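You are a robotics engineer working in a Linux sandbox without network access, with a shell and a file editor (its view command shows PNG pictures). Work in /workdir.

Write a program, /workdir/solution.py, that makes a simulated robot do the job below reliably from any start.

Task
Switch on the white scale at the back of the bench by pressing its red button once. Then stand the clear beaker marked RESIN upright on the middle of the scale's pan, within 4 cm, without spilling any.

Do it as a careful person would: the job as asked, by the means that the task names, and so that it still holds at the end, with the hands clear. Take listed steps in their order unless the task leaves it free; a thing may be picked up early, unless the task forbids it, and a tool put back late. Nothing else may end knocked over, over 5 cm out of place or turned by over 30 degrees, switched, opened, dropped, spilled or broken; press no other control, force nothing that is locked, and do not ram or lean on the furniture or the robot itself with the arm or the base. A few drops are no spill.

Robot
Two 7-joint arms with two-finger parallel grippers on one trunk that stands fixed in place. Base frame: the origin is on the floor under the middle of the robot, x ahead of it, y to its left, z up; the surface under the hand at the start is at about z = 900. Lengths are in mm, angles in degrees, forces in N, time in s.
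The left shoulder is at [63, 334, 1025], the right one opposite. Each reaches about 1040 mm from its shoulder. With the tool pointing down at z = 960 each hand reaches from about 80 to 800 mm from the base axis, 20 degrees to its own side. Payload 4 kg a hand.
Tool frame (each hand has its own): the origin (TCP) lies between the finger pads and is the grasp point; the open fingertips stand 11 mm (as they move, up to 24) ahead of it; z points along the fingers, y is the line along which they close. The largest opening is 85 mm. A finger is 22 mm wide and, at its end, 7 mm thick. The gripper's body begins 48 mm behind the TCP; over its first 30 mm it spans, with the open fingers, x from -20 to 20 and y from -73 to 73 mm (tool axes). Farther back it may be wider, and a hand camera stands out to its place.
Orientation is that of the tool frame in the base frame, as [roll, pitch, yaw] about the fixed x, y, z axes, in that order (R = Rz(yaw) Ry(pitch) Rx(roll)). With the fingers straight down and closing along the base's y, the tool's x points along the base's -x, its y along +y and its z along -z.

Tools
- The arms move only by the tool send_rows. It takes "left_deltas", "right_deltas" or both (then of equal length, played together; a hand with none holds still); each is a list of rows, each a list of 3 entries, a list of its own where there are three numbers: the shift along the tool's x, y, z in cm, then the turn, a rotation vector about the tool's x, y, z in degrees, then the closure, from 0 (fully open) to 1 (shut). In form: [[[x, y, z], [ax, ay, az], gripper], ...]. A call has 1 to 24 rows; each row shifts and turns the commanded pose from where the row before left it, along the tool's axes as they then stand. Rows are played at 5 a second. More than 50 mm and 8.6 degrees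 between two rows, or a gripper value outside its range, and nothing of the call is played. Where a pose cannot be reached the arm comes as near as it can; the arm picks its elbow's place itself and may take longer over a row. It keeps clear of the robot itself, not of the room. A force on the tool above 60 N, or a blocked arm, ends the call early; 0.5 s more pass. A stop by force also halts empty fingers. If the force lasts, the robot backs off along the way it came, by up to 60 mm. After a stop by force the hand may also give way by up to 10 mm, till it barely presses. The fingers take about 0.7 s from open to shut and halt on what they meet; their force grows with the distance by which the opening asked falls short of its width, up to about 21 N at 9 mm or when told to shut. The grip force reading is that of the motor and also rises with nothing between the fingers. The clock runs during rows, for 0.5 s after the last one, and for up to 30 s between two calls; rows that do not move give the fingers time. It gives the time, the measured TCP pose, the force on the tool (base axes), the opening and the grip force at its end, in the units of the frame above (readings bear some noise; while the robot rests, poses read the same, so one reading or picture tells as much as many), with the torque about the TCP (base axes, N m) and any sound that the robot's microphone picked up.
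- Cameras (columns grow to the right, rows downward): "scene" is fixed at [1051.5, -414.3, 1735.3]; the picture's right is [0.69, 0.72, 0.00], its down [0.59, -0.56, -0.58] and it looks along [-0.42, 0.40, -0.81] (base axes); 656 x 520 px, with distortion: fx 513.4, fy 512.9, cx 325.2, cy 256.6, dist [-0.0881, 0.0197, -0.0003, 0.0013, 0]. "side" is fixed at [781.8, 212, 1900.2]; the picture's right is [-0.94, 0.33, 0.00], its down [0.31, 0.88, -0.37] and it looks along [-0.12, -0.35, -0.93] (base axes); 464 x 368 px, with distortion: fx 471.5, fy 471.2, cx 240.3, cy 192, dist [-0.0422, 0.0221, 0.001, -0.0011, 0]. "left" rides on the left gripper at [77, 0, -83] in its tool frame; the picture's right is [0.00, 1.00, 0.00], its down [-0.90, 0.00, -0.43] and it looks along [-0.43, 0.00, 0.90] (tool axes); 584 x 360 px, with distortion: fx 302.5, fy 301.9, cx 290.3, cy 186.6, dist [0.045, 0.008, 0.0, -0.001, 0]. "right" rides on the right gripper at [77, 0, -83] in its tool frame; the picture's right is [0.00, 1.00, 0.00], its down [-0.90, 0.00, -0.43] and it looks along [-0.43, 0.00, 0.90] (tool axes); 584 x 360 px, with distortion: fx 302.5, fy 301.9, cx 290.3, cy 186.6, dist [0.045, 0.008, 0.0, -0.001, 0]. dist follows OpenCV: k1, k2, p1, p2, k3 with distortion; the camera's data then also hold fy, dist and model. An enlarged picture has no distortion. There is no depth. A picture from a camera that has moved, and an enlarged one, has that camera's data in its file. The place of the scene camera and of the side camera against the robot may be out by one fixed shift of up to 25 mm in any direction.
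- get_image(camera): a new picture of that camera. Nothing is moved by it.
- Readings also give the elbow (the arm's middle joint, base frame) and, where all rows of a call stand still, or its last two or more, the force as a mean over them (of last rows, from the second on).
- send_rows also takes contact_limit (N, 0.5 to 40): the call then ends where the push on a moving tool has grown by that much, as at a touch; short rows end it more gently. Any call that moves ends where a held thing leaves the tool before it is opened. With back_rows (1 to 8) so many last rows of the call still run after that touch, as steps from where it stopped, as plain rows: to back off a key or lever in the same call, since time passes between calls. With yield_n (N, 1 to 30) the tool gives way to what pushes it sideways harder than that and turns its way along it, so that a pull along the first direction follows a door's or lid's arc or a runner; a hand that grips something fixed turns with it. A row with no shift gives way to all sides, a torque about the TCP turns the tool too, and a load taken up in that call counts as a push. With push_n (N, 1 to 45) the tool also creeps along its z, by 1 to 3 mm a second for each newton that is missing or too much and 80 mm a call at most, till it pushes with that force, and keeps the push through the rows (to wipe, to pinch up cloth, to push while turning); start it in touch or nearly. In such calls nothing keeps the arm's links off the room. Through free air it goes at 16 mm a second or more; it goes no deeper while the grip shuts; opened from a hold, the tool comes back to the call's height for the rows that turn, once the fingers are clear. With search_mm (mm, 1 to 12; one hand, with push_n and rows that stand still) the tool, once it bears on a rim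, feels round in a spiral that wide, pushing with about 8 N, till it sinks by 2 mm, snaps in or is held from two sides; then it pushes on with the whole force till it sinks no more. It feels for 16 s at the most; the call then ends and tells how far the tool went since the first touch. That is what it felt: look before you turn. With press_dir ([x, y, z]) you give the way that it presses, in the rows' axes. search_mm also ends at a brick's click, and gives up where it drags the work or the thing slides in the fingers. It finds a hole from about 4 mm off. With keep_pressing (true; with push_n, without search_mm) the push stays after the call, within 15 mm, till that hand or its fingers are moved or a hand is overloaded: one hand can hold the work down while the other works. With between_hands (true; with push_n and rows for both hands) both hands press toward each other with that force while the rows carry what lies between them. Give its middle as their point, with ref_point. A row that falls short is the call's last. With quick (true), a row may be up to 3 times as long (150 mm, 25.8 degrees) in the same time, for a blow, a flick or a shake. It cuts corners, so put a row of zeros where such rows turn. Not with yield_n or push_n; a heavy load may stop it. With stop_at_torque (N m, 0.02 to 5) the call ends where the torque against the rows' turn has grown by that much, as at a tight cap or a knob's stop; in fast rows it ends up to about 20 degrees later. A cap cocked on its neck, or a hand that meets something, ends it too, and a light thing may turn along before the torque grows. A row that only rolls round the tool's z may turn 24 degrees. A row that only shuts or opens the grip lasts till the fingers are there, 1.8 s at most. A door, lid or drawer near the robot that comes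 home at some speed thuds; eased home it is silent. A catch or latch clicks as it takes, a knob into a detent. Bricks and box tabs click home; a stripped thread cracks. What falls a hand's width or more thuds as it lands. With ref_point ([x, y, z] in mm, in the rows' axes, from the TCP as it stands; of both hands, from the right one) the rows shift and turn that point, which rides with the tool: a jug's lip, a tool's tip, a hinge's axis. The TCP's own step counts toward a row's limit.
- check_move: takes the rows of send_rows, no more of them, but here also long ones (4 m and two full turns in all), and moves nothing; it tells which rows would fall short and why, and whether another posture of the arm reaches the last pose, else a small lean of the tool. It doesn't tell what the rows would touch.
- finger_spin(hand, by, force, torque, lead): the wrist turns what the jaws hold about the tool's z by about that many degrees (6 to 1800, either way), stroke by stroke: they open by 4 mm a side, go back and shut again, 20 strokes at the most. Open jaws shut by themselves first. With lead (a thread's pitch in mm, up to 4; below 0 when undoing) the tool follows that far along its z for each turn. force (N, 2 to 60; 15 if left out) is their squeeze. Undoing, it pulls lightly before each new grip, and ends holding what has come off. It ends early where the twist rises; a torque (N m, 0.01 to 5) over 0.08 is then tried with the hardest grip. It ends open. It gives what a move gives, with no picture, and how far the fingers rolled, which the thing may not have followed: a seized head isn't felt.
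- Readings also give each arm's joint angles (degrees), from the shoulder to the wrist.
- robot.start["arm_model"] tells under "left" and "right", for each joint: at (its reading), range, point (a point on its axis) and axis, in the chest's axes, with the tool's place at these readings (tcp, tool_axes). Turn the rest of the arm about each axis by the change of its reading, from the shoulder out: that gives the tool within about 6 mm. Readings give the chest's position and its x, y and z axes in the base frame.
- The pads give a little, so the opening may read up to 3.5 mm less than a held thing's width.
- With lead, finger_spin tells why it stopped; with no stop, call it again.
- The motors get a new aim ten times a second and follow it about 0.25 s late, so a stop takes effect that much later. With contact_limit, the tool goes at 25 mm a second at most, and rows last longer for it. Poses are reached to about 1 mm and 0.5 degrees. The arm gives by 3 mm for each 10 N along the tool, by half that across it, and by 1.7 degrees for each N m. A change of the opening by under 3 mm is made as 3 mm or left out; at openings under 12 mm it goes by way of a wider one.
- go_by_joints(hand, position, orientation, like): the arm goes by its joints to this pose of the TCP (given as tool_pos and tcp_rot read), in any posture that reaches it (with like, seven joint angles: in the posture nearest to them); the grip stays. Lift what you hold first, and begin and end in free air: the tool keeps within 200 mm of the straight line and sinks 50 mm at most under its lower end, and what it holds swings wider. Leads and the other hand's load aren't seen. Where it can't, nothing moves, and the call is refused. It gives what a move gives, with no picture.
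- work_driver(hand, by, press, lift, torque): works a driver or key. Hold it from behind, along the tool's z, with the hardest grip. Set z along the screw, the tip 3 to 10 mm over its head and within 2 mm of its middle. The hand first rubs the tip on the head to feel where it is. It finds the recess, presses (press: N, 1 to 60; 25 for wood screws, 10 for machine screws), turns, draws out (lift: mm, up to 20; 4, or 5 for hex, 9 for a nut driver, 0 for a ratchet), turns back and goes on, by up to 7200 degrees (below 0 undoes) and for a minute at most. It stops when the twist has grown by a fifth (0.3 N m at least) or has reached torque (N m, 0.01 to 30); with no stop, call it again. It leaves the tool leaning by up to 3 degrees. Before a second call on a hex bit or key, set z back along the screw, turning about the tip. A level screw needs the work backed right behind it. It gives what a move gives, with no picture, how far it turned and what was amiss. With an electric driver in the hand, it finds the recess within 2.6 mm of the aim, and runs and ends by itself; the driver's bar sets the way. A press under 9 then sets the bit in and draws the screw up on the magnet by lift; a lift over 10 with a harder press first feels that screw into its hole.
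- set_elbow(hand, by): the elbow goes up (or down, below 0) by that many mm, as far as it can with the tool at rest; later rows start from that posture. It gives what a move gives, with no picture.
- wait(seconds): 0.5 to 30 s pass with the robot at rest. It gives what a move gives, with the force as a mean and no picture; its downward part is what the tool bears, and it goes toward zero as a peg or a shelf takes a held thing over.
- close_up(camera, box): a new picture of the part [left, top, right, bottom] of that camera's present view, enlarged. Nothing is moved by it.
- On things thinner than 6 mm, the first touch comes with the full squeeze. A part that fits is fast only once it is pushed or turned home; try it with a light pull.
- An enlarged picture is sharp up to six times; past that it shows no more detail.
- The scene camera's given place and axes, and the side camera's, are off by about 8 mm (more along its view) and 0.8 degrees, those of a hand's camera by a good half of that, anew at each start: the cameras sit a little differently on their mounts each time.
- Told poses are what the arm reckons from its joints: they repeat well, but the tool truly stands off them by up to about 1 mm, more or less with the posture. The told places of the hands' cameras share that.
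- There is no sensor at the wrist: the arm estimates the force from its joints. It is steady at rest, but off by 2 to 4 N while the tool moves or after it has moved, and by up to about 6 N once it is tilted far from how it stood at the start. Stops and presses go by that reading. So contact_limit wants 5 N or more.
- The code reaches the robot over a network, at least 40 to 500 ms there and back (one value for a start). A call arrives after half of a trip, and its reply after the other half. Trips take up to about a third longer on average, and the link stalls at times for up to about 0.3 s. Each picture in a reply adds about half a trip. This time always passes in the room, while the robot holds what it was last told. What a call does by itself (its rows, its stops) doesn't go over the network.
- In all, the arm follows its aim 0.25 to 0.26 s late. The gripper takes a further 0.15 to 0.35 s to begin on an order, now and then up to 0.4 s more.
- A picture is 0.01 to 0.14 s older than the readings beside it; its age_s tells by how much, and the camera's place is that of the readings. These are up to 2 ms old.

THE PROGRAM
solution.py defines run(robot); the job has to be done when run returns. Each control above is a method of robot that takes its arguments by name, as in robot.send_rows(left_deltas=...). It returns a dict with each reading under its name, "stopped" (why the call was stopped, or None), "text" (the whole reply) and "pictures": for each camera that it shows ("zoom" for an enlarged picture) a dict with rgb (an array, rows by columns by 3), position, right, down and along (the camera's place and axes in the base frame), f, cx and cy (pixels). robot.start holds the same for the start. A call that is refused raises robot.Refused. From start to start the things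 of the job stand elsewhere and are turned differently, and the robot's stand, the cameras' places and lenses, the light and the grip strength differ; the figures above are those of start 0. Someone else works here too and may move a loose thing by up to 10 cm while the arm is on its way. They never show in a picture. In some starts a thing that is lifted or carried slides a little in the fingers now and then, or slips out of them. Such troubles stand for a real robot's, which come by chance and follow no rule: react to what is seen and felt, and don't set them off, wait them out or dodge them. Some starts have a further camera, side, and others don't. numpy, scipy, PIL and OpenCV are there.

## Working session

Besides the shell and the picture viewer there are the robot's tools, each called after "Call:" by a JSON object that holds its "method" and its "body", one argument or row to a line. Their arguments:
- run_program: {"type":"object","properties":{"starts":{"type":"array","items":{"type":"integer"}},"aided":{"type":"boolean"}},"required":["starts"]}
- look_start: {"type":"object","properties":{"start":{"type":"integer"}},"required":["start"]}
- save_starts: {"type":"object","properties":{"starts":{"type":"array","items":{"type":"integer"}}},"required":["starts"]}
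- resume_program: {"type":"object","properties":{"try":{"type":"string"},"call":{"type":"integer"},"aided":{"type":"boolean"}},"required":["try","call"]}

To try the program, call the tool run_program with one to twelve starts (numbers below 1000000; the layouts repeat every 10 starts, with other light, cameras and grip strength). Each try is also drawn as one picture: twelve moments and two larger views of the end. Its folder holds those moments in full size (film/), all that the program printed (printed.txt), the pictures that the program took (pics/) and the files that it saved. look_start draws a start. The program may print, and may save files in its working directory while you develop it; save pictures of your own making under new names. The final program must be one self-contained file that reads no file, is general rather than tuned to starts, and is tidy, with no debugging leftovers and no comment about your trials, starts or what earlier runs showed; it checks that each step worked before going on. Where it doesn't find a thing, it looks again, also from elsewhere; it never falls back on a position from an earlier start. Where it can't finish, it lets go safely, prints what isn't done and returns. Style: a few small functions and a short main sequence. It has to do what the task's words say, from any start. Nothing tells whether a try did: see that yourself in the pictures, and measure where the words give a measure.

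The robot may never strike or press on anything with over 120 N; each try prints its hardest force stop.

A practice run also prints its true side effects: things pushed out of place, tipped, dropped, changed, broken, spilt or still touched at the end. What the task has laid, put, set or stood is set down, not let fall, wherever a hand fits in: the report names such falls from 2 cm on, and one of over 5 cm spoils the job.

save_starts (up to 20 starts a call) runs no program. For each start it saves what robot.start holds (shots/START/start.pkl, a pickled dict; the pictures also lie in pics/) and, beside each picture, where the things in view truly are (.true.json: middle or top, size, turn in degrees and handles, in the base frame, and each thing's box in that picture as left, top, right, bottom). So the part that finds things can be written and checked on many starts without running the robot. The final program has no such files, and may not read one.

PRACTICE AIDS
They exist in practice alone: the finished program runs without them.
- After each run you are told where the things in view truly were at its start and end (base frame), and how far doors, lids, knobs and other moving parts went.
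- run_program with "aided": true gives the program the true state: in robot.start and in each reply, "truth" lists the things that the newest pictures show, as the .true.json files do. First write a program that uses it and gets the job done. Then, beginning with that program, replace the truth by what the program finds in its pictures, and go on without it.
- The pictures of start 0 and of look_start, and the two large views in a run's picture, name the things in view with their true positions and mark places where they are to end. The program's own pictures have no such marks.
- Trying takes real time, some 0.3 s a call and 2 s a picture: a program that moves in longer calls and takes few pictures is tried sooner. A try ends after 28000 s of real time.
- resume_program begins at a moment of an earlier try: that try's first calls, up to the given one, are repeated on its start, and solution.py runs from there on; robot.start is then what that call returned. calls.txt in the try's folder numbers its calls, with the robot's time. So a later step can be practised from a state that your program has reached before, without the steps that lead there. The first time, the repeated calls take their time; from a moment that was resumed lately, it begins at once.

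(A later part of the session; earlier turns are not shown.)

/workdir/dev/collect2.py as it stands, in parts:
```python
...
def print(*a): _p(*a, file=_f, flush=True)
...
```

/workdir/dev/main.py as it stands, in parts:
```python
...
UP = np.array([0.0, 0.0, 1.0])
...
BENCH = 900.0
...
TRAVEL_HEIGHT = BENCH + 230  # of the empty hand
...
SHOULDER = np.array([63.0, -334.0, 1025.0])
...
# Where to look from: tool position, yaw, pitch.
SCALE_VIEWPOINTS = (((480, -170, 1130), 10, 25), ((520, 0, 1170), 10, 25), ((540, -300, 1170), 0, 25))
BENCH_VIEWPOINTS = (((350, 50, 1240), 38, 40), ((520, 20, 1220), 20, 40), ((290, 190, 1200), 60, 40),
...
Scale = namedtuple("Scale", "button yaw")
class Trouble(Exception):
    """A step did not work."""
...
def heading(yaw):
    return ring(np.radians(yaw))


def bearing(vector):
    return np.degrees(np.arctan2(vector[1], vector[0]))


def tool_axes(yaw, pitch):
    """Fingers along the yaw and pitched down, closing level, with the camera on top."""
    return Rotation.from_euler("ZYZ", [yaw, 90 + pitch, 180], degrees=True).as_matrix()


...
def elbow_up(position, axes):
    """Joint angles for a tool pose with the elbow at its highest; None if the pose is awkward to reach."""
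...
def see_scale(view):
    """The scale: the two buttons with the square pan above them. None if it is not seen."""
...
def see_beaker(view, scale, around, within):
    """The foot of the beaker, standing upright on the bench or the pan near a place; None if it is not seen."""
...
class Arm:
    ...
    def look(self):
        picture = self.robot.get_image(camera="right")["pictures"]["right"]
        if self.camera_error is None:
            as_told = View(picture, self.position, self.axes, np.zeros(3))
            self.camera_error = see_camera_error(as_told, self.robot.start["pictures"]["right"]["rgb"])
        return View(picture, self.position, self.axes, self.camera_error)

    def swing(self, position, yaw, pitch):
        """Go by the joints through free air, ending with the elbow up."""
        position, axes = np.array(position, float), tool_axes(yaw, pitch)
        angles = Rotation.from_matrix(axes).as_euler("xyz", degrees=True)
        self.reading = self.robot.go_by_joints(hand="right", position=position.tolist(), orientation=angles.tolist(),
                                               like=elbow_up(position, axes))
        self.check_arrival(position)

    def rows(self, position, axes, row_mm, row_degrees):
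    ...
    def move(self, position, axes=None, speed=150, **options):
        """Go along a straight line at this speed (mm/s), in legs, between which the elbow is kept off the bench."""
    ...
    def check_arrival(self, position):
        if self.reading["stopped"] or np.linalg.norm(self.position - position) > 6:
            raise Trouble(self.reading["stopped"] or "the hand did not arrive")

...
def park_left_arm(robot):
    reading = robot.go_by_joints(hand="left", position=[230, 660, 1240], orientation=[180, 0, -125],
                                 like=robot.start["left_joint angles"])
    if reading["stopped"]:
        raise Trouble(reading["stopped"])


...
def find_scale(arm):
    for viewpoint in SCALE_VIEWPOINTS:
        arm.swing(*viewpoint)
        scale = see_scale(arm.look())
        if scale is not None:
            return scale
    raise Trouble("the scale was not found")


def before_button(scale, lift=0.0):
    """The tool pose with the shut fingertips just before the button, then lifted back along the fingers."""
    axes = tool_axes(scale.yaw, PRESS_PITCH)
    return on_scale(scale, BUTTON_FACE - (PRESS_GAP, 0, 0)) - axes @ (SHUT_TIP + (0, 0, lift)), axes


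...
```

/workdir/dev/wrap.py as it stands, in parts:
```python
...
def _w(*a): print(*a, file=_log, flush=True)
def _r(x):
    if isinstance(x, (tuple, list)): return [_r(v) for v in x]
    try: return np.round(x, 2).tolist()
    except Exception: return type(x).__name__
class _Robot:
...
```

```bash
cd /workdir && python - <<'E'
import numpy as np, sys
sys.path.insert(0,'dev')
import main as m
for v in (((530,-170,1170),10,30),((530,-170,1180),14,30),((540,-180,1170),15,30),((520,0,1170),10,30),((560,-300,1190),0,30),((560,-310,1190),5,30)):
    print(v, np.round(m.elbow_up(np.array(v[0],float), m.tool_axes(*v[1:]))))
for x in (730,840):
  for y in (-170,-70):
    print(x,y,np.round(m.elbow_up(*m.before_button(m.Scale(np.array([x,y,942.]),0),100))))
E
cat dev/faultA.py dev/faultB.py dev/faultD.py dev/sum.py
```

```text
((530, -170, 1170), 10, 30) [ 30.  -8.   0. 120.  62.  20. -71.]
((530, -170, 1180), 14, 30) [ 26.  -9.   0. 119.  43.  15. -48.]
((540, -180, 1170), 15, 30) [ 21.  -8.   0. 120.  33.  10. -36.]
((520, 0, 1170), 10, 30) [ 56.   7.   0. 104.  69.  42. -90.]
((560, -300, 1190), 0, 30) [  8.  -9.   0. 117.  31.  15. -34.]
((560, -310, 1190), 5, 30) [  0. -10.   0. 117. -19.  13.  21.]
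730 -170 [ 24.  18.   0. 100.  30.  30. -46.]
730 -70 [ 35.  24.   0.  91.  35.  38. -58.]
840 -170 [ 19.  31.   0.  79.  20.  35. -32.]
840 -70 [ 29.  36.   0.  70.  26.  42. -43.]

import os as _os
_rng = np.random.default_rng(int.from_bytes(_os.urandom(4), 'little'))
_tb_orig, _n = take_beaker, [0]
def _free(p, T):
    for t in T:
        c = np.array(t.get('centre', t.get('top'))[:2]); d = p[:2] - c
        if t['name'] == 'resin cup': continue
        if 'bin' in t['name']:
            if abs(d[0]) < 135 and abs(d[1]) < 110: return False
        elif 'pan' in t['name']:
            if abs(d[0]) < 185 and abs(d[1]) < 165: return False
        elif 'brake' in t['name']:
            if np.linalg.norm(d) < 135: return False
        elif 'tester' in t['name']:
            if np.linalg.norm(d) < 130: return False
        elif np.linalg.norm(d) < 85: return False
    return p[0] > 300
def take_beaker(arm, scale, foot):
    _n[0] += 1
    if _n[0] == 1:
        f = _tb_orig(arm, scale, foot)
        T = list(arm.robot.start['truth']) + [t for s in _shots for t in s['truth'].values()]
        while True:
            p = f + _rng.uniform(60, 100) * heading(_rng.uniform(0, 360))
            if _free(p, T): break
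        _w('RELOCATE', _r(p)); print('relocate', p.round())
        carry(arm, p, arm.yaw); set_down(arm, BENCH); withdraw(arm)
        return _tb_orig(arm, scale, f)
    return _tb_orig(arm, scale, foot)

_mb, _n = move_beaker, [0]
def move_beaker(arm, foot, pan):
    _n[0] += 1
    if _n[0] == 1:
        arm.move(arm.position + 8 * UP); arm.grip(0.0); arm.move(arm.position + 75 * UP); arm.grip(1.0)
    if _n[0] == 2:
        pan = pan + np.array([(-45, 25, 0), (10, -50, 0), (35, 30, 0)][int(foot[0] // 40) % 3])
    _mb(arm, foot, pan)

_sc, _fb = find_scale, find_beaker
def find_scale(arm):
    for vp in SCALE_VIEWPOINTS:
        arm.swing(*vp); s = see_scale(arm.look()); _w('VPS', vp, s and _r(on_scale(s, PAN)))
        if s is not None: last = s
    return last
def find_beaker(arm, scale):
    for position, yaw, pitch in BENCH_VIEWPOINTS:
        arm.swing(position, yaw, pitch)
        foot = see_beaker(arm.look(), scale, np.array([*position[:2], BENCH]) + 250 * heading(yaw), 400)
        _w('VPB', position, _r(foot))
    return _fb(arm, scale)
_wb = weigh_beaker
def weigh_beaker(arm, scale):
    _wb(arm, scale)
    find_beaker(arm, scale)
import sys,glob,re,ast,numpy as np
for d in sorted(glob.glob('runs/%s_start*'%sys.argv[1]),key=lambda d:int(d.split('start')[1])):
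    try: L=open(d+'/log.txt').read().splitlines()
    except FileNotFoundError: continue
    el=[ast.literal_eval(re.search(r"el (\[.*?\])",l).group(1))[2] for l in L if ' el [' in l]
    ev=[l.split()[0]+'@'+l.split()[1]+(':click' if 'click' in l else '')+(':F' if 'changed by' in l else ':'+l[l.index('STOP'):][:120] if 'STOP' in l else '') for l in L if 'STOP' in l or 'click' in l or l.startswith('set_elbow')]
    ev+=[l[:150] for l in L if l.startswith(('REFUSED','CHECK')) or 'thud' in l]
    sc=[float(re.search(r", ([-\d.]+)\]$",l).group(1)) for l in L if l.startswith('   peak')]
    yaw=[l.split()[-1] for l in L if 'roomiest' in l]
    H=[ast.literal_eval(L[i-1].split('peak ')[1])[0] for i,l in enumerate(L) if 'see_between_fingers [' in l]
    H=np.array(H) if H else np.zeros((1,4))
    print(d[5:],'el',min(el),'yaw',yaw,'minsc',sorted(sc[1:])[:3],'h',H[:,2].min().round(),H[:,2].max().round(),'tilt',H[:,3].min().round(),H[:,3].max().round(),ev)
```

```bash
cd /workdir && cp dev/main.py dev/main_v14.py && python - <<'E'
p='dev/main.py'; s=open(p).read()
def rep(a,b):
    global s
    assert s.count(a)==1,(s.count(a),a)
    s=s.replace(a,b)
rep("SCALE_VIEWPOINTS = (((480, -170, 1130), 10, 25), ((520, 0, 1170), 10, 25), ((540, -300, 1170), 0, 25))",
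    "SCALE_VIEWPOINTS = (((530, -170, 1170), 10, 30), ((520, 0, 1170), 10, 30), ((560, -300, 1190), 0, 30))")
rep('''        """Go by the joints through free air, ending with the elbow up."""
        position, axes = np.array(position, float), tool_axes(yaw, pitch)
        angles = Rotation.from_matrix(axes).as_euler("xyz", degrees=True)
        self.reading = self.robot.go_by_joints(hand="right", position=position.tolist(), orientation=angles.tolist(),
                                               like=elbow_up(position, axes))
        self.check_arrival(position)
''','''        """Go through free air by the joints, ending with the elbow up; where they find no way, along a line."""
        position, axes = np.array(position, float), tool_axes(yaw, pitch)
        angles = Rotation.from_matrix(axes).as_euler("xyz", degrees=True).tolist()
        try:
            self.reading = self.robot.go_by_joints(hand="right", position=position.tolist(), orientation=angles,
                                                   like=elbow_up(position, axes))
        except self.robot.Refused:
            self.move(position, axes)
        self.check_arrival(position)
''')
rep('''    reading = robot.go_by_joints(hand="left", position=[230, 660, 1240], orientation=[180, 0, -125],
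                                 like=robot.start["left_joint angles"])
    if reading["stopped"]:
        raise Trouble(reading["stopped"])
''','''    for position in ([230, 660, 1240], [280, 640, 1240], [200, 690, 1200]):
        with suppress(robot.Refused):
            if not robot.go_by_joints(hand="left", position=position, orientation=[180, 0, -125],
                                      like=robot.start["left_joint angles"])["stopped"]:
                return
    raise Trouble("the left arm did not get out of the way")
''')
rep('''    for viewpoint in SCALE_VIEWPOINTS:
        arm.swing(*viewpoint)
        scale = see_scale(arm.look())
        if scale is not None:
            return scale
''','''    for viewpoint in 2 * SCALE_VIEWPOINTS:
        with suppress(Trouble):
            arm.swing(*viewpoint)
            scale = see_scale(arm.look())
            if scale is not None:
                return scale
''')
rep('''        arm.swing(position, yaw, pitch)
        foot = see_beaker(arm.look(), scale, np.array([*position[:2], BENCH]) + 250 * heading(yaw), 420)
        if foot is None:
            continue
        yaw = bearing(foot - SHOULDER)
        arm.swing(foot * (1, 1, 0) - 200 * heading(yaw) + (TRAVEL_HEIGHT + 40) * UP, yaw, 45)
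        overhead = arm.look()
        foot = see_beaker(overhead, scale, foot, 30)
        if foot is not None:
            return foot, overhead
''','''        with suppress(Trouble):
            arm.swing(position, yaw, pitch)
            foot = see_beaker(arm.look(), scale, np.array([*position[:2], BENCH]) + 250 * heading(yaw), 420)
            if foot is None:
                continue
            yaw = bearing(foot - SHOULDER)
            arm.swing(foot * (1, 1, 0) - 200 * heading(yaw) + (TRAVEL_HEIGHT + 40) * UP, yaw, 45)
            overhead = arm.look()
            foot = see_beaker(overhead, scale, foot, 30)
            if foot is not None:
                return foot, overhead
''')
open(p,'w').write(s)
E
cat > dev/faultE.py <<'E'

# refuse go_by_joints of the right hand at random, and the first one of the left
import os as _os
_rng = np.random.default_rng(int.from_bytes(_os.urandom(4), 'little'))
_ga, _cnt = _Robot.__getattr__, [0]
def _ga2(s, name):
    call = _ga(s, name)
    if name != 'go_by_joints': return call
    def c(**kw):
        _cnt[0] += 1
        if (kw['hand'] == 'left' and _cnt[0] <= _rng.integers(1, 3)) or (kw['hand'] == 'right' and _rng.random() < 0.6):
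            _w('REFUSED (injected)', kw['hand'], _r(kw['position'])); raise s.Refused('injected')
        return call(**kw)
    return c
_Robot.__getattr__ = _ga2
E
awk 'length>120' dev/main.py; cat dev/main.py dev/wrap.py > solution.py; python -c "import solution"
```

```text
(no output)
```

Call:
{"method": "run_program", "body": {
  "starts": [69,80,81,83,85,86],
  "aided": true
}}

```text
start 69: the program ran to its end; ended at 111 s after 68 calls; force stops 0; side effects: none; picture: runs/015_start69/film.png
truly, at the start (base frame, mm): parts scale power button middle [832.0, -120.0, 942.0], slid to -0.0 (shut 0.0, open 4.0); resin cup middle [337.0, 250.0, 950.0], turned -23.0 degrees; parts scale pan top [955.0, -40.0, 973.0], turned -90.0 degrees; brake disc middle [580.0, -143.0, 902.0], turned -90.0 degrees; yellow valve spring retainer middle [580.0, 320.0, 955.0], slid to -0.0 (shut 0.0, open 16.0); valve spring middle [580.0, 320.0, 917.0], turned 90.0 degrees; finished parts bin middle [650.0, 27.0, 937.0], turned -90.0 degrees; blue valve spring retainer middle [655.0, 320.0, 955.0], slid to -0.0 (shut 0.0, open 16.0); valve spring middle [655.0, 320.0, 917.0], turned 90.0 degrees
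truly, at the end (base frame, mm): parts scale power button middle [832.0, -120.0, 942.0], slid to -0.0 (shut 0.0, open 4.0); resin cup middle [961.0, -42.0, 1023.0], turned -70.0 degrees; parts scale pan top [955.0, -40.0, 973.0], turned -90.0 degrees; parts scale tare button middle [832.0, -80.0, 942.0], slid to -0.0 (shut 0.0, open 4.0); centre nut middle [790.0, -340.0, 1004.0], turned 90.0 degrees; finished parts bin middle [650.0, 27.0, 937.0], turned -90.0 degrees; spring tester lever middle [911.0, 238.0, 1291.0], turned to -0.0 degrees (shut 0.0, open 70.0); brake disc middle [580.0, -143.0, 902.0], turned -90.0 degrees; spring tester ram middle [935.0, 300.0, 1157.0], slid to -0.0 (shut 0.0, open 75.0); spring tester zero button middle [843.0, 260.0, 924.0], slid to -0.0 (shut 0.0, open 4.0); screwdriver middle [350.0, 850.0, 912.0], turned -80.0 degrees; red valve spring retainer middle [730.0, 320.0, 955.0], slid to -0.0 (shut 0.0, open 16.0)
truly, parts that move: parts scale power button slides from 0 (shut) to 4 (open) mm: -0 at the start, -0 to 4 on the way, -0 at the end; yellow valve spring retainer slides from 0 (shut) to 16 (open) mm: -0 at the start, -0 to -0 on the way, -0 at the end; blue valve spring retainer slides from 0 (shut) to 16 (open) mm: -0 at the start, -0 to -0 on the way, -0 at the end; parts scale tare button slides from 0 (shut) to 4 (open) mm: -0 at the start, -0 to -0 on the way, -0 at the end; spring tester zero button slides from 0 (shut) to 4 (open) mm: -0 at the start, -0 to -0 on the way, -0 at the end; red valve spring retainer slides from 0 (shut) to 16 (open) mm: -0 at the start, -0 to -0 on the way, -0 at the end; red hub bearing slides from 0 (shut) to 14 (open) mm: 0 at the start, 0 to 0 on the way, 0 at the end; gold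 hub bearing slides from 0 (shut) to 14 (open) mm: 0 at the start, 0 to 0 on the way, 0 at the end
Done: the scale is on and the beaker stands on the middle of its pan.

start 80: the program ran to its end; ended at 110 s after 58 calls; force stops 0; side effects: none; picture: runs/015_start80/film.png
truly, at the start (base frame, mm): parts scale power button middle [832.0, -120.0, 942.0], slid to -0.0 (shut 0.0, open 4.0); resin cup middle [668.0, 64.0, 950.0], turned 17.0 degrees; parts scale pan top [955.0, -40.0, 973.0], turned -90.0 degrees; brake disc middle [580.0, -223.0, 902.0], turned -90.0 degrees; finished parts bin middle [650.0, -53.0, 937.0], turned -90.0 degrees; yellow valve spring retainer middle [580.0, 320.0, 955.0], slid to -0.0 (shut 0.0, open 16.0); valve spring middle [580.0, 320.0, 917.0], turned 90.0 degrees; centre nut middle [790.0, -340.0, 1004.0], turned 90.0 degrees; blue valve spring retainer middle [655.0, 320.0, 955.0], slid to -0.0 (shut 0.0, open 16.0)
truly, at the end (base frame, mm): parts scale power button middle [832.0, -120.0, 942.0], slid to -0.0 (shut 0.0, open 4.0); resin cup middle [956.0, -42.0, 1023.0], turned 68.0 degrees; parts scale pan top [955.0, -40.0, 973.0], turned -90.0 degrees; parts scale tare button middle [832.0, -80.0, 942.0], slid to -0.0 (shut 0.0, open 4.0); finished parts bin middle [650.0, -53.0, 937.0], turned -90.0 degrees; centre nut middle [790.0, -340.0, 1004.0], turned 90.0 degrees; spring tester lever middle [911.0, 238.0, 1291.0], turned to -0.0 degrees (shut 0.0, open 70.0); brake disc middle [580.0, -223.0, 902.0], turned -90.0 degrees; spring tester ram middle [935.0, 300.0, 1157.0], slid to -0.0 (shut 0.0, open 75.0); spring tester zero button middle [843.0, 260.0, 924.0], slid to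 -0.0 (shut 0.0, open 4.0); screwdriver middle [350.0, 850.0, 912.0], turned -80.0 degrees; red valve spring retainer middle [730.0, 320.0, 955.0], slid to -0.0 (shut 0.0, open 16.0)
truly, parts that move: parts scale power button slides from 0 (shut) to 4 (open) mm: -0 at the start, -0 to 3.4 on the way, -0 at the end; yellow valve spring retainer slides from 0 (shut) to 16 (open) mm: -0 at the start, -0 to -0 on the way, -0 at the end; blue valve spring retainer slides from 0 (shut) to 16 (open) mm: -0 at the start, -0 to -0 on the way, -0 at the end; parts scale tare button slides from 0 (shut) to 4 (open) mm: -0 at the start, -0 to -0 on the way, -0 at the end; spring tester zero button slides from 0 (shut) to 4 (open) mm: -0 at the start, -0 to -0 on the way, -0 at the end; red valve spring retainer slides from 0 (shut) to 16 (open) mm: -0 at the start, -0 to -0 on the way, -0 at the end; red hub bearing slides from 0 (shut) to 14 (open) mm: 0 at the start, 0 to 0 on the way, 0 at the end; spring tester lever turns from 0 (shut) to 70 (open) degrees: -0 at the start, -0 to -0 on the way, -0 at the end
Done: the scale is on and the beaker stands on the middle of its pan.

start 81: the program ran to its end; ended at 108 s after 63 calls; force stops 0; side effects: none; picture: runs/015_start81/film.png
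truly, at the start (base frame, mm): parts scale power button middle [833.0, -70.0, 942.0], slid to -0.0 (shut 0.0, open 4.0); resin cup middle [452.0, 184.0, 950.0], turned -37.0 degrees; parts scale pan top [955.0, 10.0, 973.0], turned -90.0 degrees; yellow valve spring retainer middle [580.0, 370.0, 955.0], slid to -0.0 (shut 0.0, open 16.0); finished parts bin middle [573.0, -100.0, 937.0], turned -90.0 degrees; brake disc middle [503.0, -270.0, 902.0], turned -90.0 degrees; valve spring middle [580.0, 370.0, 917.0], turned 90.0 degrees; blue valve spring retainer middle [655.0, 370.0, 955.0], slid to -0.0 (shut 0.0, open 16.0); valve spring middle [655.0, 370.0, 917.0], turned 90.0 degrees; red hub bearing middle [630.0, 480.0, 934.0], slid to 0.0 (shut 0.0, open 14.0); red valve spring retainer middle [730.0, 370.0, 955.0], slid to -0.0 (shut 0.0, open 16.0); wheel hub middle [630.0, 480.0, 914.0], turned 90.0 degrees; valve spring middle [730.0, 370.0, 917.0], turned 90.0 degrees
truly, at the end (base frame, mm): parts scale power button middle [833.0, -70.0, 942.0], slid to -0.0 (shut 0.0, open 4.0); resin cup middle [958.0, 9.0, 1023.0], turned -66.0 degrees; parts scale pan top [955.0, 10.0, 973.0], turned -90.0 degrees; parts scale tare button middle [833.0, -30.0, 942.0], slid to -0.0 (shut 0.0, open 4.0); centre nut middle [790.0, -290.0, 1004.0], turned 90.0 degrees; finished parts bin middle [573.0, -100.0, 937.0], turned -90.0 degrees; spring tester lever middle [911.0, 288.0, 1291.0], turned to -0.0 degrees (shut 0.0, open 70.0); spring tester ram middle [935.0, 350.0, 1157.0], slid to -0.0 (shut 0.0, open 75.0); spring tester zero button middle [843.0, 310.0, 924.0], slid to -0.0 (shut 0.0, open 4.0); screwdriver middle [350.0, 900.0, 912.0], turned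 -80.0 degrees
truly, parts that move: parts scale power button slides from 0 (shut) to 4 (open) mm: -0 at the start, -0 to 3.8 on the way, -0 at the end; yellow valve spring retainer slides from 0 (shut) to 16 (open) mm: -0 at the start, -0 to -0 on the way, -0 at the end; blue valve spring retainer slides from 0 (shut) to 16 (open) mm: -0 at the start, -0 to -0 on the way, -0 at the end; red hub bearing slides from 0 (shut) to 14 (open) mm: 0 at the start, 0 to 0 on the way, 0 at the end; red valve spring retainer slides from 0 (shut) to 16 (open) mm: -0 at the start, -0 to -0 on the way, -0 at the end; parts scale tare button slides from 0 (shut) to 4 (open) mm: -0 at the start, -0 to -0 on the way, -0 at the end; spring tester zero button slides from 0 (shut) to 4 (open) mm: -0 at the start, -0 to -0 on the way, -0 at the end; gold hub bearing slides from 0 (shut) to 14 (open) mm: 0 at the start, 0 to 0 on the way, 0 at the end
Done: the scale is on and the beaker stands on the middle of its pan.

start 83: the program ran to its end; ended at 90 s after 57 calls; force stops 0; side effects: none; picture: runs/015_start83/film.png
truly, at the start (base frame, mm): parts scale power button middle [833.0, -170.0, 942.0], slid to -0.0 (shut 0.0, open 4.0); resin cup middle [675.0, 7.0, 950.0], turned 106.0 degrees; parts scale pan top [955.0, -90.0, 973.0], turned -90.0 degrees; yellow valve spring retainer middle [580.0, 270.0, 955.0], slid to -0.0 (shut 0.0, open 16.0); brake disc middle [505.0, -370.0, 902.0], turned -90.0 degrees; finished parts bin middle [575.0, -200.0, 937.0], turned -90.0 degrees; valve spring middle [580.0, 270.0, 917.0], turned 90.0 degrees; blue valve spring retainer middle [655.0, 270.0, 955.0], slid to -0.0 (shut 0.0, open 16.0); valve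 spring middle [655.0, 270.0, 917.0], turned 90.0 degrees; red hub bearing middle [630.0, 380.0, 934.0], slid to 0.0 (shut 0.0, open 14.0); wheel hub middle [630.0, 380.0, 914.0], turned 90.0 degrees
truly, at the end (base frame, mm): parts scale power button middle [833.0, -170.0, 942.0], slid to -0.0 (shut 0.0, open 4.0); resin cup middle [958.0, -90.0, 1023.0], turned 92.0 degrees; parts scale pan top [955.0, -90.0, 973.0], turned -90.0 degrees; parts scale tare button middle [833.0, -130.0, 942.0], slid to -0.0 (shut 0.0, open 4.0); centre nut middle [790.0, -390.0, 1004.0], turned 90.0 degrees; finished parts bin middle [575.0, -200.0, 937.0], turned -90.0 degrees; spring tester lever middle [911.0, 188.0, 1291.0], turned to -0.0 degrees (shut 0.0, open 70.0); spring tester ram middle [935.0, 250.0, 1157.0], slid to -0.0 (shut 0.0, open 75.0); spring tester zero button middle [843.0, 210.0, 924.0], slid to -0.0 (shut 0.0, open 4.0); screwdriver middle [350.0, 800.0, 912.0], turned -80.0 degrees; red valve spring retainer middle [730.0, 270.0, 955.0], slid to -0.0 (shut 0.0, open 16.0)
truly, parts that move: parts scale power button slides from 0 (shut) to 4 (open) mm: -0 at the start, -0 to 3.4 on the way, -0 at the end; yellow valve spring retainer slides from 0 (shut) to 16 (open) mm: -0 at the start, -0 to -0 on the way, -0 at the end; blue valve spring retainer slides from 0 (shut) to 16 (open) mm: -0 at the start, -0 to -0 on the way, -0 at the end; red hub bearing slides from 0 (shut) to 14 (open) mm: 0 at the start, 0 to 0 on the way, 0 at the end; parts scale tare button slides from 0 (shut) to 4 (open) mm: -0 at the start, -0 to -0 on the way, -0 at the end; spring tester zero button slides from 0 (shut) to 4 (open) mm: -0 at the start, -0 to -0 on the way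, -0 at the end; red valve spring retainer slides from 0 (shut) to 16 (open) mm: -0 at the start, -0 to -0 on the way, -0 at the end; spring tester lever turns from 0 (shut) to 70 (open) degrees: -0 at the start, -0 to -0 on the way, -0 at the end
Done: the scale is on and the beaker stands on the middle of its pan.

start 85: the program ran to its end; ended at 100 s after 60 calls; force stops 0; side effects: none; picture: runs/015_start85/film.png
truly, at the start (base frame, mm): parts scale power button middle [732.0, -120.0, 942.0], slid to -0.0 (shut 0.0, open 4.0); resin cup middle [460.0, 173.0, 950.0], turned -91.0 degrees; parts scale pan top [855.0, -40.0, 973.0], turned -90.0 degrees; brake disc middle [417.0, -320.0, 902.0], turned -90.0 degrees; finished parts bin middle [487.0, -150.0, 937.0], turned -90.0 degrees; yellow valve spring retainer middle [480.0, 320.0, 955.0], slid to -0.0 (shut 0.0, open 16.0); valve spring middle [480.0, 320.0, 917.0], turned 90.0 degrees; centre nut middle [690.0, -340.0, 1004.0], turned 90.0 degrees; blue valve spring retainer middle [555.0, 320.0, 955.0], slid to -0.0 (shut 0.0, open 16.0); valve spring middle [555.0, 320.0, 917.0], turned 90.0 degrees; red valve spring retainer middle [630.0, 320.0, 955.0], slid to -0.0 (shut 0.0, open 16.0); valve spring middle [630.0, 320.0, 917.0], turned 90.0 degrees; red hub bearing middle [530.0, 430.0, 934.0], slid to 0.0 (shut 0.0, open 14.0); parts scale tare button middle [732.0, -80.0, 942.0], slid to -0.0 (shut 0.0, open 4.0); wheel hub middle [530.0, 430.0, 914.0], turned 90.0 degrees
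truly, at the end (base frame, mm): parts scale power button middle [732.0, -120.0, 942.0], slid to -0.0 (shut 0.0, open 4.0); resin cup middle [858.0, -41.0, 1023.0], turned -123.0 degrees; parts scale pan top [855.0, -40.0, 973.0], turned -90.0 degrees; parts scale tare button middle [732.0, -80.0, 942.0], slid to -0.0 (shut 0.0, open 4.0); centre nut middle [690.0, -340.0, 1004.0], turned 90.0 degrees; finished parts bin middle [487.0, -150.0, 937.0], turned -90.0 degrees; spring tester lever middle [811.0, 238.0, 1291.0], turned to -0.0 degrees (shut 0.0, open 70.0); spring tester ram middle [835.0, 300.0, 1157.0], slid to -0.0 (shut 0.0, open 75.0); spring tester zero button middle [743.0, 260.0, 924.0], slid to -0.0 (shut 0.0, open 4.0); gold hub bearing middle [490.0, 550.0, 934.0], slid to 0.0 (shut 0.0, open 14.0); wheel hub middle [490.0, 550.0, 914.0], turned 90.0 degrees
truly, parts that move: parts scale power button slides from 0 (shut) to 4 (open) mm: -0 at the start, -0 to 3.5 on the way, -0 at the end; yellow valve spring retainer slides from 0 (shut) to 16 (open) mm: -0 at the start, -0 to -0 on the way, -0 at the end; blue valve spring retainer slides from 0 (shut) to 16 (open) mm: -0 at the start, -0 to -0 on the way, -0 at the end; red valve spring retainer slides from 0 (shut) to 16 (open) mm: -0 at the start, -0 to -0 on the way, -0 at the end; red hub bearing slides from 0 (shut) to 14 (open) mm: 0 at the start, 0 to 0 on the way, 0 at the end; parts scale tare button slides from 0 (shut) to 4 (open) mm: -0 at the start, -0 to -0 on the way, -0 at the end; gold hub bearing slides from 0 (shut) to 14 (open) mm: 0 at the start, 0 to 0 on the way, 0 at the end; spring tester zero button slides from 0 (shut) to 4 (open) mm: -0 at the start, -0 to -0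 on the way, -0 at the end
Done: the scale is on and the beaker stands on the middle of its pan.

start 86: the program ran to its end; ended at 110 s after 64 calls; force stops 0; side effects: none; picture: runs/015_start86/film.png
truly, at the start (base frame, mm): parts scale power button middle [733.0, -170.0, 942.0], slid to -0.0 (shut 0.0, open 4.0); resin cup middle [416.0, 366.0, 950.0], turned -1.0 degrees; parts scale pan top [855.0, -90.0, 973.0], turned -90.0 degrees; yellow valve spring retainer middle [480.0, 270.0, 955.0], slid to -0.0 (shut 0.0, open 16.0); valve spring middle [480.0, 270.0, 917.0], turned 90.0 degrees; blue valve spring retainer middle [555.0, 270.0, 955.0], slid to -0.0 (shut 0.0, open 16.0); brake disc middle [480.0, -261.0, 902.0], turned -90.0 degrees; valve spring middle [555.0, 270.0, 917.0], turned 90.0 degrees; finished parts bin middle [550.0, -91.0, 937.0], turned -90.0 degrees; red valve spring retainer middle [630.0, 270.0, 955.0], slid to -0.0 (shut 0.0, open 16.0); red hub bearing middle [530.0, 380.0, 934.0], slid to 0.0 (shut 0.0, open 14.0); valve spring middle [630.0, 270.0, 917.0], turned 90.0 degrees; wheel hub middle [530.0, 380.0, 914.0], turned 90.0 degrees
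truly, at the end (base frame, mm): resin cup middle [854.0, -89.0, 1023.0], turned -34.0 degrees; parts scale pan top [855.0, -90.0, 973.0], turned -90.0 degrees; parts scale tare button middle [733.0, -130.0, 942.0], slid to -0.0 (shut 0.0, open 4.0); finished parts bin middle [550.0, -91.0, 937.0], turned -90.0 degrees; centre nut middle [690.0, -390.0, 1004.0], turned 90.0 degrees; spring tester lever middle [811.0, 188.0, 1291.0], turned to -0.0 degrees (shut 0.0, open 70.0); screwdriver middle [250.0, 800.0, 912.0], turned -80.0 degrees; brake disc middle [480.0, -261.0, 902.0], turned -90.0 degrees; spring tester ram middle [835.0, 250.0, 1157.0], slid to -0.0 (shut 0.0, open 75.0); spring tester zero button middle [743.0, 210.0, 924.0], slid to -0.0 (shut 0.0, open 4.0); gold hub bearing middle [490.0, 500.0, 934.0], slid to 0.0 (shut 0.0, open 14.0); wheel bearing middle [500.0, 770.0, 906.0], turned -90.0 degrees; red valve spring retainer middle [630.0, 270.0, 955.0], slid to -0.0 (shut 0.0, open 16.0); wheel hub middle [490.0, 500.0, 914.0], turned 90.0 degrees
truly, parts that move: parts scale power button slides from 0 (shut) to 4 (open) mm: -0 at the start, -0 to 3 on the way, -0 at the end; yellow valve spring retainer slides from 0 (shut) to 16 (open) mm: -0 at the start, -0 to -0 on the way, -0 at the end; blue valve spring retainer slides from 0 (shut) to 16 (open) mm: -0 at the start, -0 to -0 on the way, -0 at the end; red valve spring retainer slides from 0 (shut) to 16 (open) mm: -0 at the start, -0 to -0 on the way, -0 at the end; red hub bearing slides from 0 (shut) to 14 (open) mm: 0 at the start, 0 to 0 on the way, 0 at the end; gold hub bearing slides from 0 (shut) to 14 (open) mm: 0 at the start, 0 to 0 on the way, 0 at the end; parts scale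 tare button slides from 0 (shut) to 4 (open) mm: -0 at the start, -0 to -0 on the way, -0 at the end; spring tester zero button slides from 0 (shut) to 4 (open) mm: -0 at the start, -0 to -0 on the way, -0 at the end
Done: the scale is on and the beaker stands on the middle of its pan.
```

```bash
cd /workdir && python dev/sum.py 015; for r in runs/015_*; do echo $r; grep -B3 "see_scale" $r/log.txt | cut -c1-100; grep -h "go_by_joints" $r/log.txt | sed -e 's/F \[[^]]*\]//' | cut -c1-130 | head -3; grep -h click $r/log.txt | cut -c1-150; done
```

```text
015_start69 el 1244.0 yaw ['64.74'] minsc [0.64, 0.65, 0.65] h 49.0 51.0 tilt 1.0 3.0 ['send_rows@31.0:click:F', 'send_rows@101.2:F']
015_start80 el 1217.1 yaw ['-31.7'] minsc [0.72, 0.74, 0.74] h 49.0 50.0 tilt -1.0 0.0 ['send_rows@33.3:click:F', 'send_rows@101.5:F']
015_start81 el 1227.8 yaw ['53.28'] minsc [0.7, 0.76, 0.78] h 50.0 54.0 tilt -1.0 1.0 ['send_rows@31.2:click:F', 'send_rows@100.2:F']
015_start83 el 1259.1 yaw ['29.15'] minsc [0.65, 0.66, 0.69] h 51.0 51.0 tilt -1.0 1.0 ['send_rows@29.7:click:F', 'send_rows@83.3:F']
015_start85 el 1320.1 yaw ['51.91'] minsc [0.69, 0.75, 0.76] h 50.0 51.0 tilt -1.0 -0.0 ['send_rows@31.5:click:F', 'send_rows@92.2:F']
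015_start86 el 1313.0 yaw ['48.26'] minsc [0.57, 0.58, 0.64] h 49.0 56.0 tilt -3.0 6.0 ['send_rows@31.1:click:F']
runs/015_start69
PIC 0 find_scale ([337.0, 250.0, 950.0], 0)
   peak [[5.01, -4.39, 0.06], 0.39]
   peak [[-7.09, 2.45, -1.1], 0.73]
   see_scale [[831.25, -122.64, 942.0], -1.1]
go_by_joints 4.7 [349.5, -140.9, 1158.4] [-179.9, -0.1, -180.0]  q [10, 6, -25, 81, 2, 94, 144] el [99.0, -329.0, 1444.0] op 85.2 
go_by_joints 16.2 [530.3, -169.8, 1170.4] [179.8, -59.8, 10.5]  q [29, -8, 0, 119, 59, 18, -66] el [12.9, -361.9, 1442.1] op 85.2 
go_by_joints 42.7 [349.3, 49.8, 1240.3] [179.9, -49.9, 38.0]  q [64, -8, -2, 98, 29, 47, -39] el [38.9, -385.0, 1441.1] op 85.2 0.
send_rows 31.0 [807.8, -120.3, 953.7] [180.0, -37.6, -1.4] F [0.8, -1.0, -0.9] q [19, 47, -5, 65, 29, 36, -41] el [352.1, -237.1, 1313.0] op 0.0 14.2 
runs/015_start80
PIC 0 find_scale ([668.0, 64.0, 950.0], 0)
   peak [[0.99, 0.88, -9.85], 0.4]
   peak [[-7.07, 2.53, -1.0], 0.72]
   see_scale [[830.02, -121.1, 942.0], -1.0]
go_by_joints 4.8 [417.0, -194.2, 1158.9] [-180.0, 0.1, 179.9]  q [-11, 13, -42, 74, 9, 96, 150] el [148.0, -353.8, 1436.2] op 85.1
go_by_joints 16.7 [530.0, -169.7, 1170.4] [-179.9, -59.9, 10.2]  q [25, -8, -3, 119, 58, 18, -66] el [11.2, -359.0, 1442.1] op 85.
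go_by_joints 48.1 [349.7, 50.0, 1240.1] [179.8, -50.0, 38.2]  q [64, -8, -2, 98, 29, 47, -39] el [39.1, -385.0, 1441.0] op 85.1 0.
send_rows 33.3 [807.4, -120.4, 953.3] [179.8, -37.4, -0.9] F [-3.5, -1.0, 1.9] q [18, 47, -5, 64, 29, 36, -40] el [353.1, -238.0, 1313.1] op 0.0 26.4 
runs/015_start81
PIC 0 find_scale ([452.0, 184.0, 950.0], 0)
   peak [[3.04, -0.56, 0.93], 0.4]
   peak [[-5.51, 2.24, -0.96], 0.84]
   see_scale [[828.89, -68.5, 942.0], -0.96]
go_by_joints 4.3 [355.0, -122.7, 1158.1] [-180.0, 0.0, -179.9]  q [29, 7, -7, 79, 1, 94, 144] el [104.9, -311.0, 1443.2] op 85.2 0
go_by_joints 15.8 [530.1, -170.0, 1169.8] [-180.0, -59.7, 10.1]  q [29, -8, 0, 119, 59, 19, -67] el [12.9, -362.0, 1442.0] op 85.2
go_by_joints 44.7 [349.8, 49.9, 1240.7] [179.9, -50.2, 37.8]  q [64, -8, -2, 98, 29, 47, -40] el [39.1, -385.2, 1441.0] op 85.2 0.
send_rows 31.2 [807.6, -68.0, 954.5] [-179.8, -37.4, -1.2] F [-3.5, -0.4, 2.3] q [22, 50, -7, 58, 32, 42, -45] el [359.9, -213.0, 1295.9] op 0.0 34.6 
runs/015_start83
PIC 0 find_scale ([675.0, 7.0, 950.0], 0)
   peak [[-0.44, 2.67, -1.44], 0.4]
   peak [[0.79, 2.66, -0.11], 0.69]
   see_scale [[838.6, -171.54, 942.0], -0.11]
go_by_joints 5.2 [383.9, -253.1, 1196.4] [180.0, -0.1, -179.9]  q [130, -29, 72, 77, 30, 110, 131] el [196.1, -478.9, 1394.1] op 8
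go_by_joints 15.9 [529.7, -170.0, 1169.5] [179.3, -60.1, 10.7]  q [30, -8, 1, 120, 62, 19, -69] el [14.0, -362.8, 1442.0] op 85.3 
go_by_joints 40.5 [349.8, 49.9, 1240.2] [179.8, -49.9, 38.0]  q [61, -8, -5, 98, 28, 47, -39] el [36.1, -383.1, 1442.0] op 85.3 0.
send_rows 29.7 [806.9, -169.0, 954.8] [179.6, -37.5, 0.3] F [-6.2, 0.6, 0.3] q [14, 44, -4, 69, 24, 32, -32] el [346.0, -264.1, 1326.1] op 0.0 19.5 cl
runs/015_start85
PIC 0 find_scale ([460.0, 173.0, 950.0], 0)
   peak [[2.03, 4.0, -7.4], 0.36]
   peak [[0.08, 1.86, -0.61], 0.76]
   see_scale [[734.44, -120.45, 942.0], -0.61]
go_by_joints 5.3 [394.8, -236.1, 1158.4] [180.0, 0.0, 180.0]  q [-42, 17, -79, 80, 17, 97, 146] el [140.0, -416.1, 1429.0] op 85.2
go_by_joints 16.9 [529.9, -170.0, 1170.1] [180.0, -60.1, 9.8]  q [26, -8, -3, 120, 60, 18, -68] el [10.9, -358.9, 1442.2] op 85.2 
go_by_joints 43.1 [349.0, 50.3, 1240.4] [179.6, -50.1, 38.4]  q [64, -8, -2, 98, 29, 47, -40] el [39.2, -385.0, 1441.0] op 85.2 0.
send_rows 31.5 [707.5, -120.7, 954.8] [179.9, -37.3, -0.5] F [-1.7, 1.1, -1.3] q [23, 35, -3, 87, 38, 28, -55] el [284.8, -241.9, 1369.0] op 0.0 23.8 
runs/015_start86
PIC 0 find_scale ([416.0, 366.0, 950.0], 0)
   peak [[6.9, 1.31, 2.63], 0.36]
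   peak [[0.14, 0.65, 0.2], 0.74]
   see_scale [[732.37, -169.93, 942.0], 0.2]
go_by_joints 4.8 [335.0, -170.8, 1206.1] [180.0, 0.0, -179.9]  q [29, 2, -1, 76, 0, 103, 150] el [73.0, -329.1, 1444.9] op 85.2 0.
go_by_joints 16.6 [529.8, -169.7, 1169.7] [179.5, -60.0, 10.5]  q [25, -8, -3, 120, 60, 18, -68] el [11.9, -359.1, 1442.0] op 85.2
go_by_joints 43.2 [349.7, 50.7, 1240.3] [179.7, -49.9, 38.0]  q [62, -8, -4, 98, 28, 47, -39] el [38.2, -383.1, 1442.0] op 85.2 0.
send_rows 31.1 [707.1, -169.9, 953.8] [179.9, -37.3, 0.2] F [-3.5, 0.3, 1.6] q [19, 33, -1, 92, 32, 23, -45] el [278.0, -262.0, 1377.8] op 0.0 28.7 cl
```

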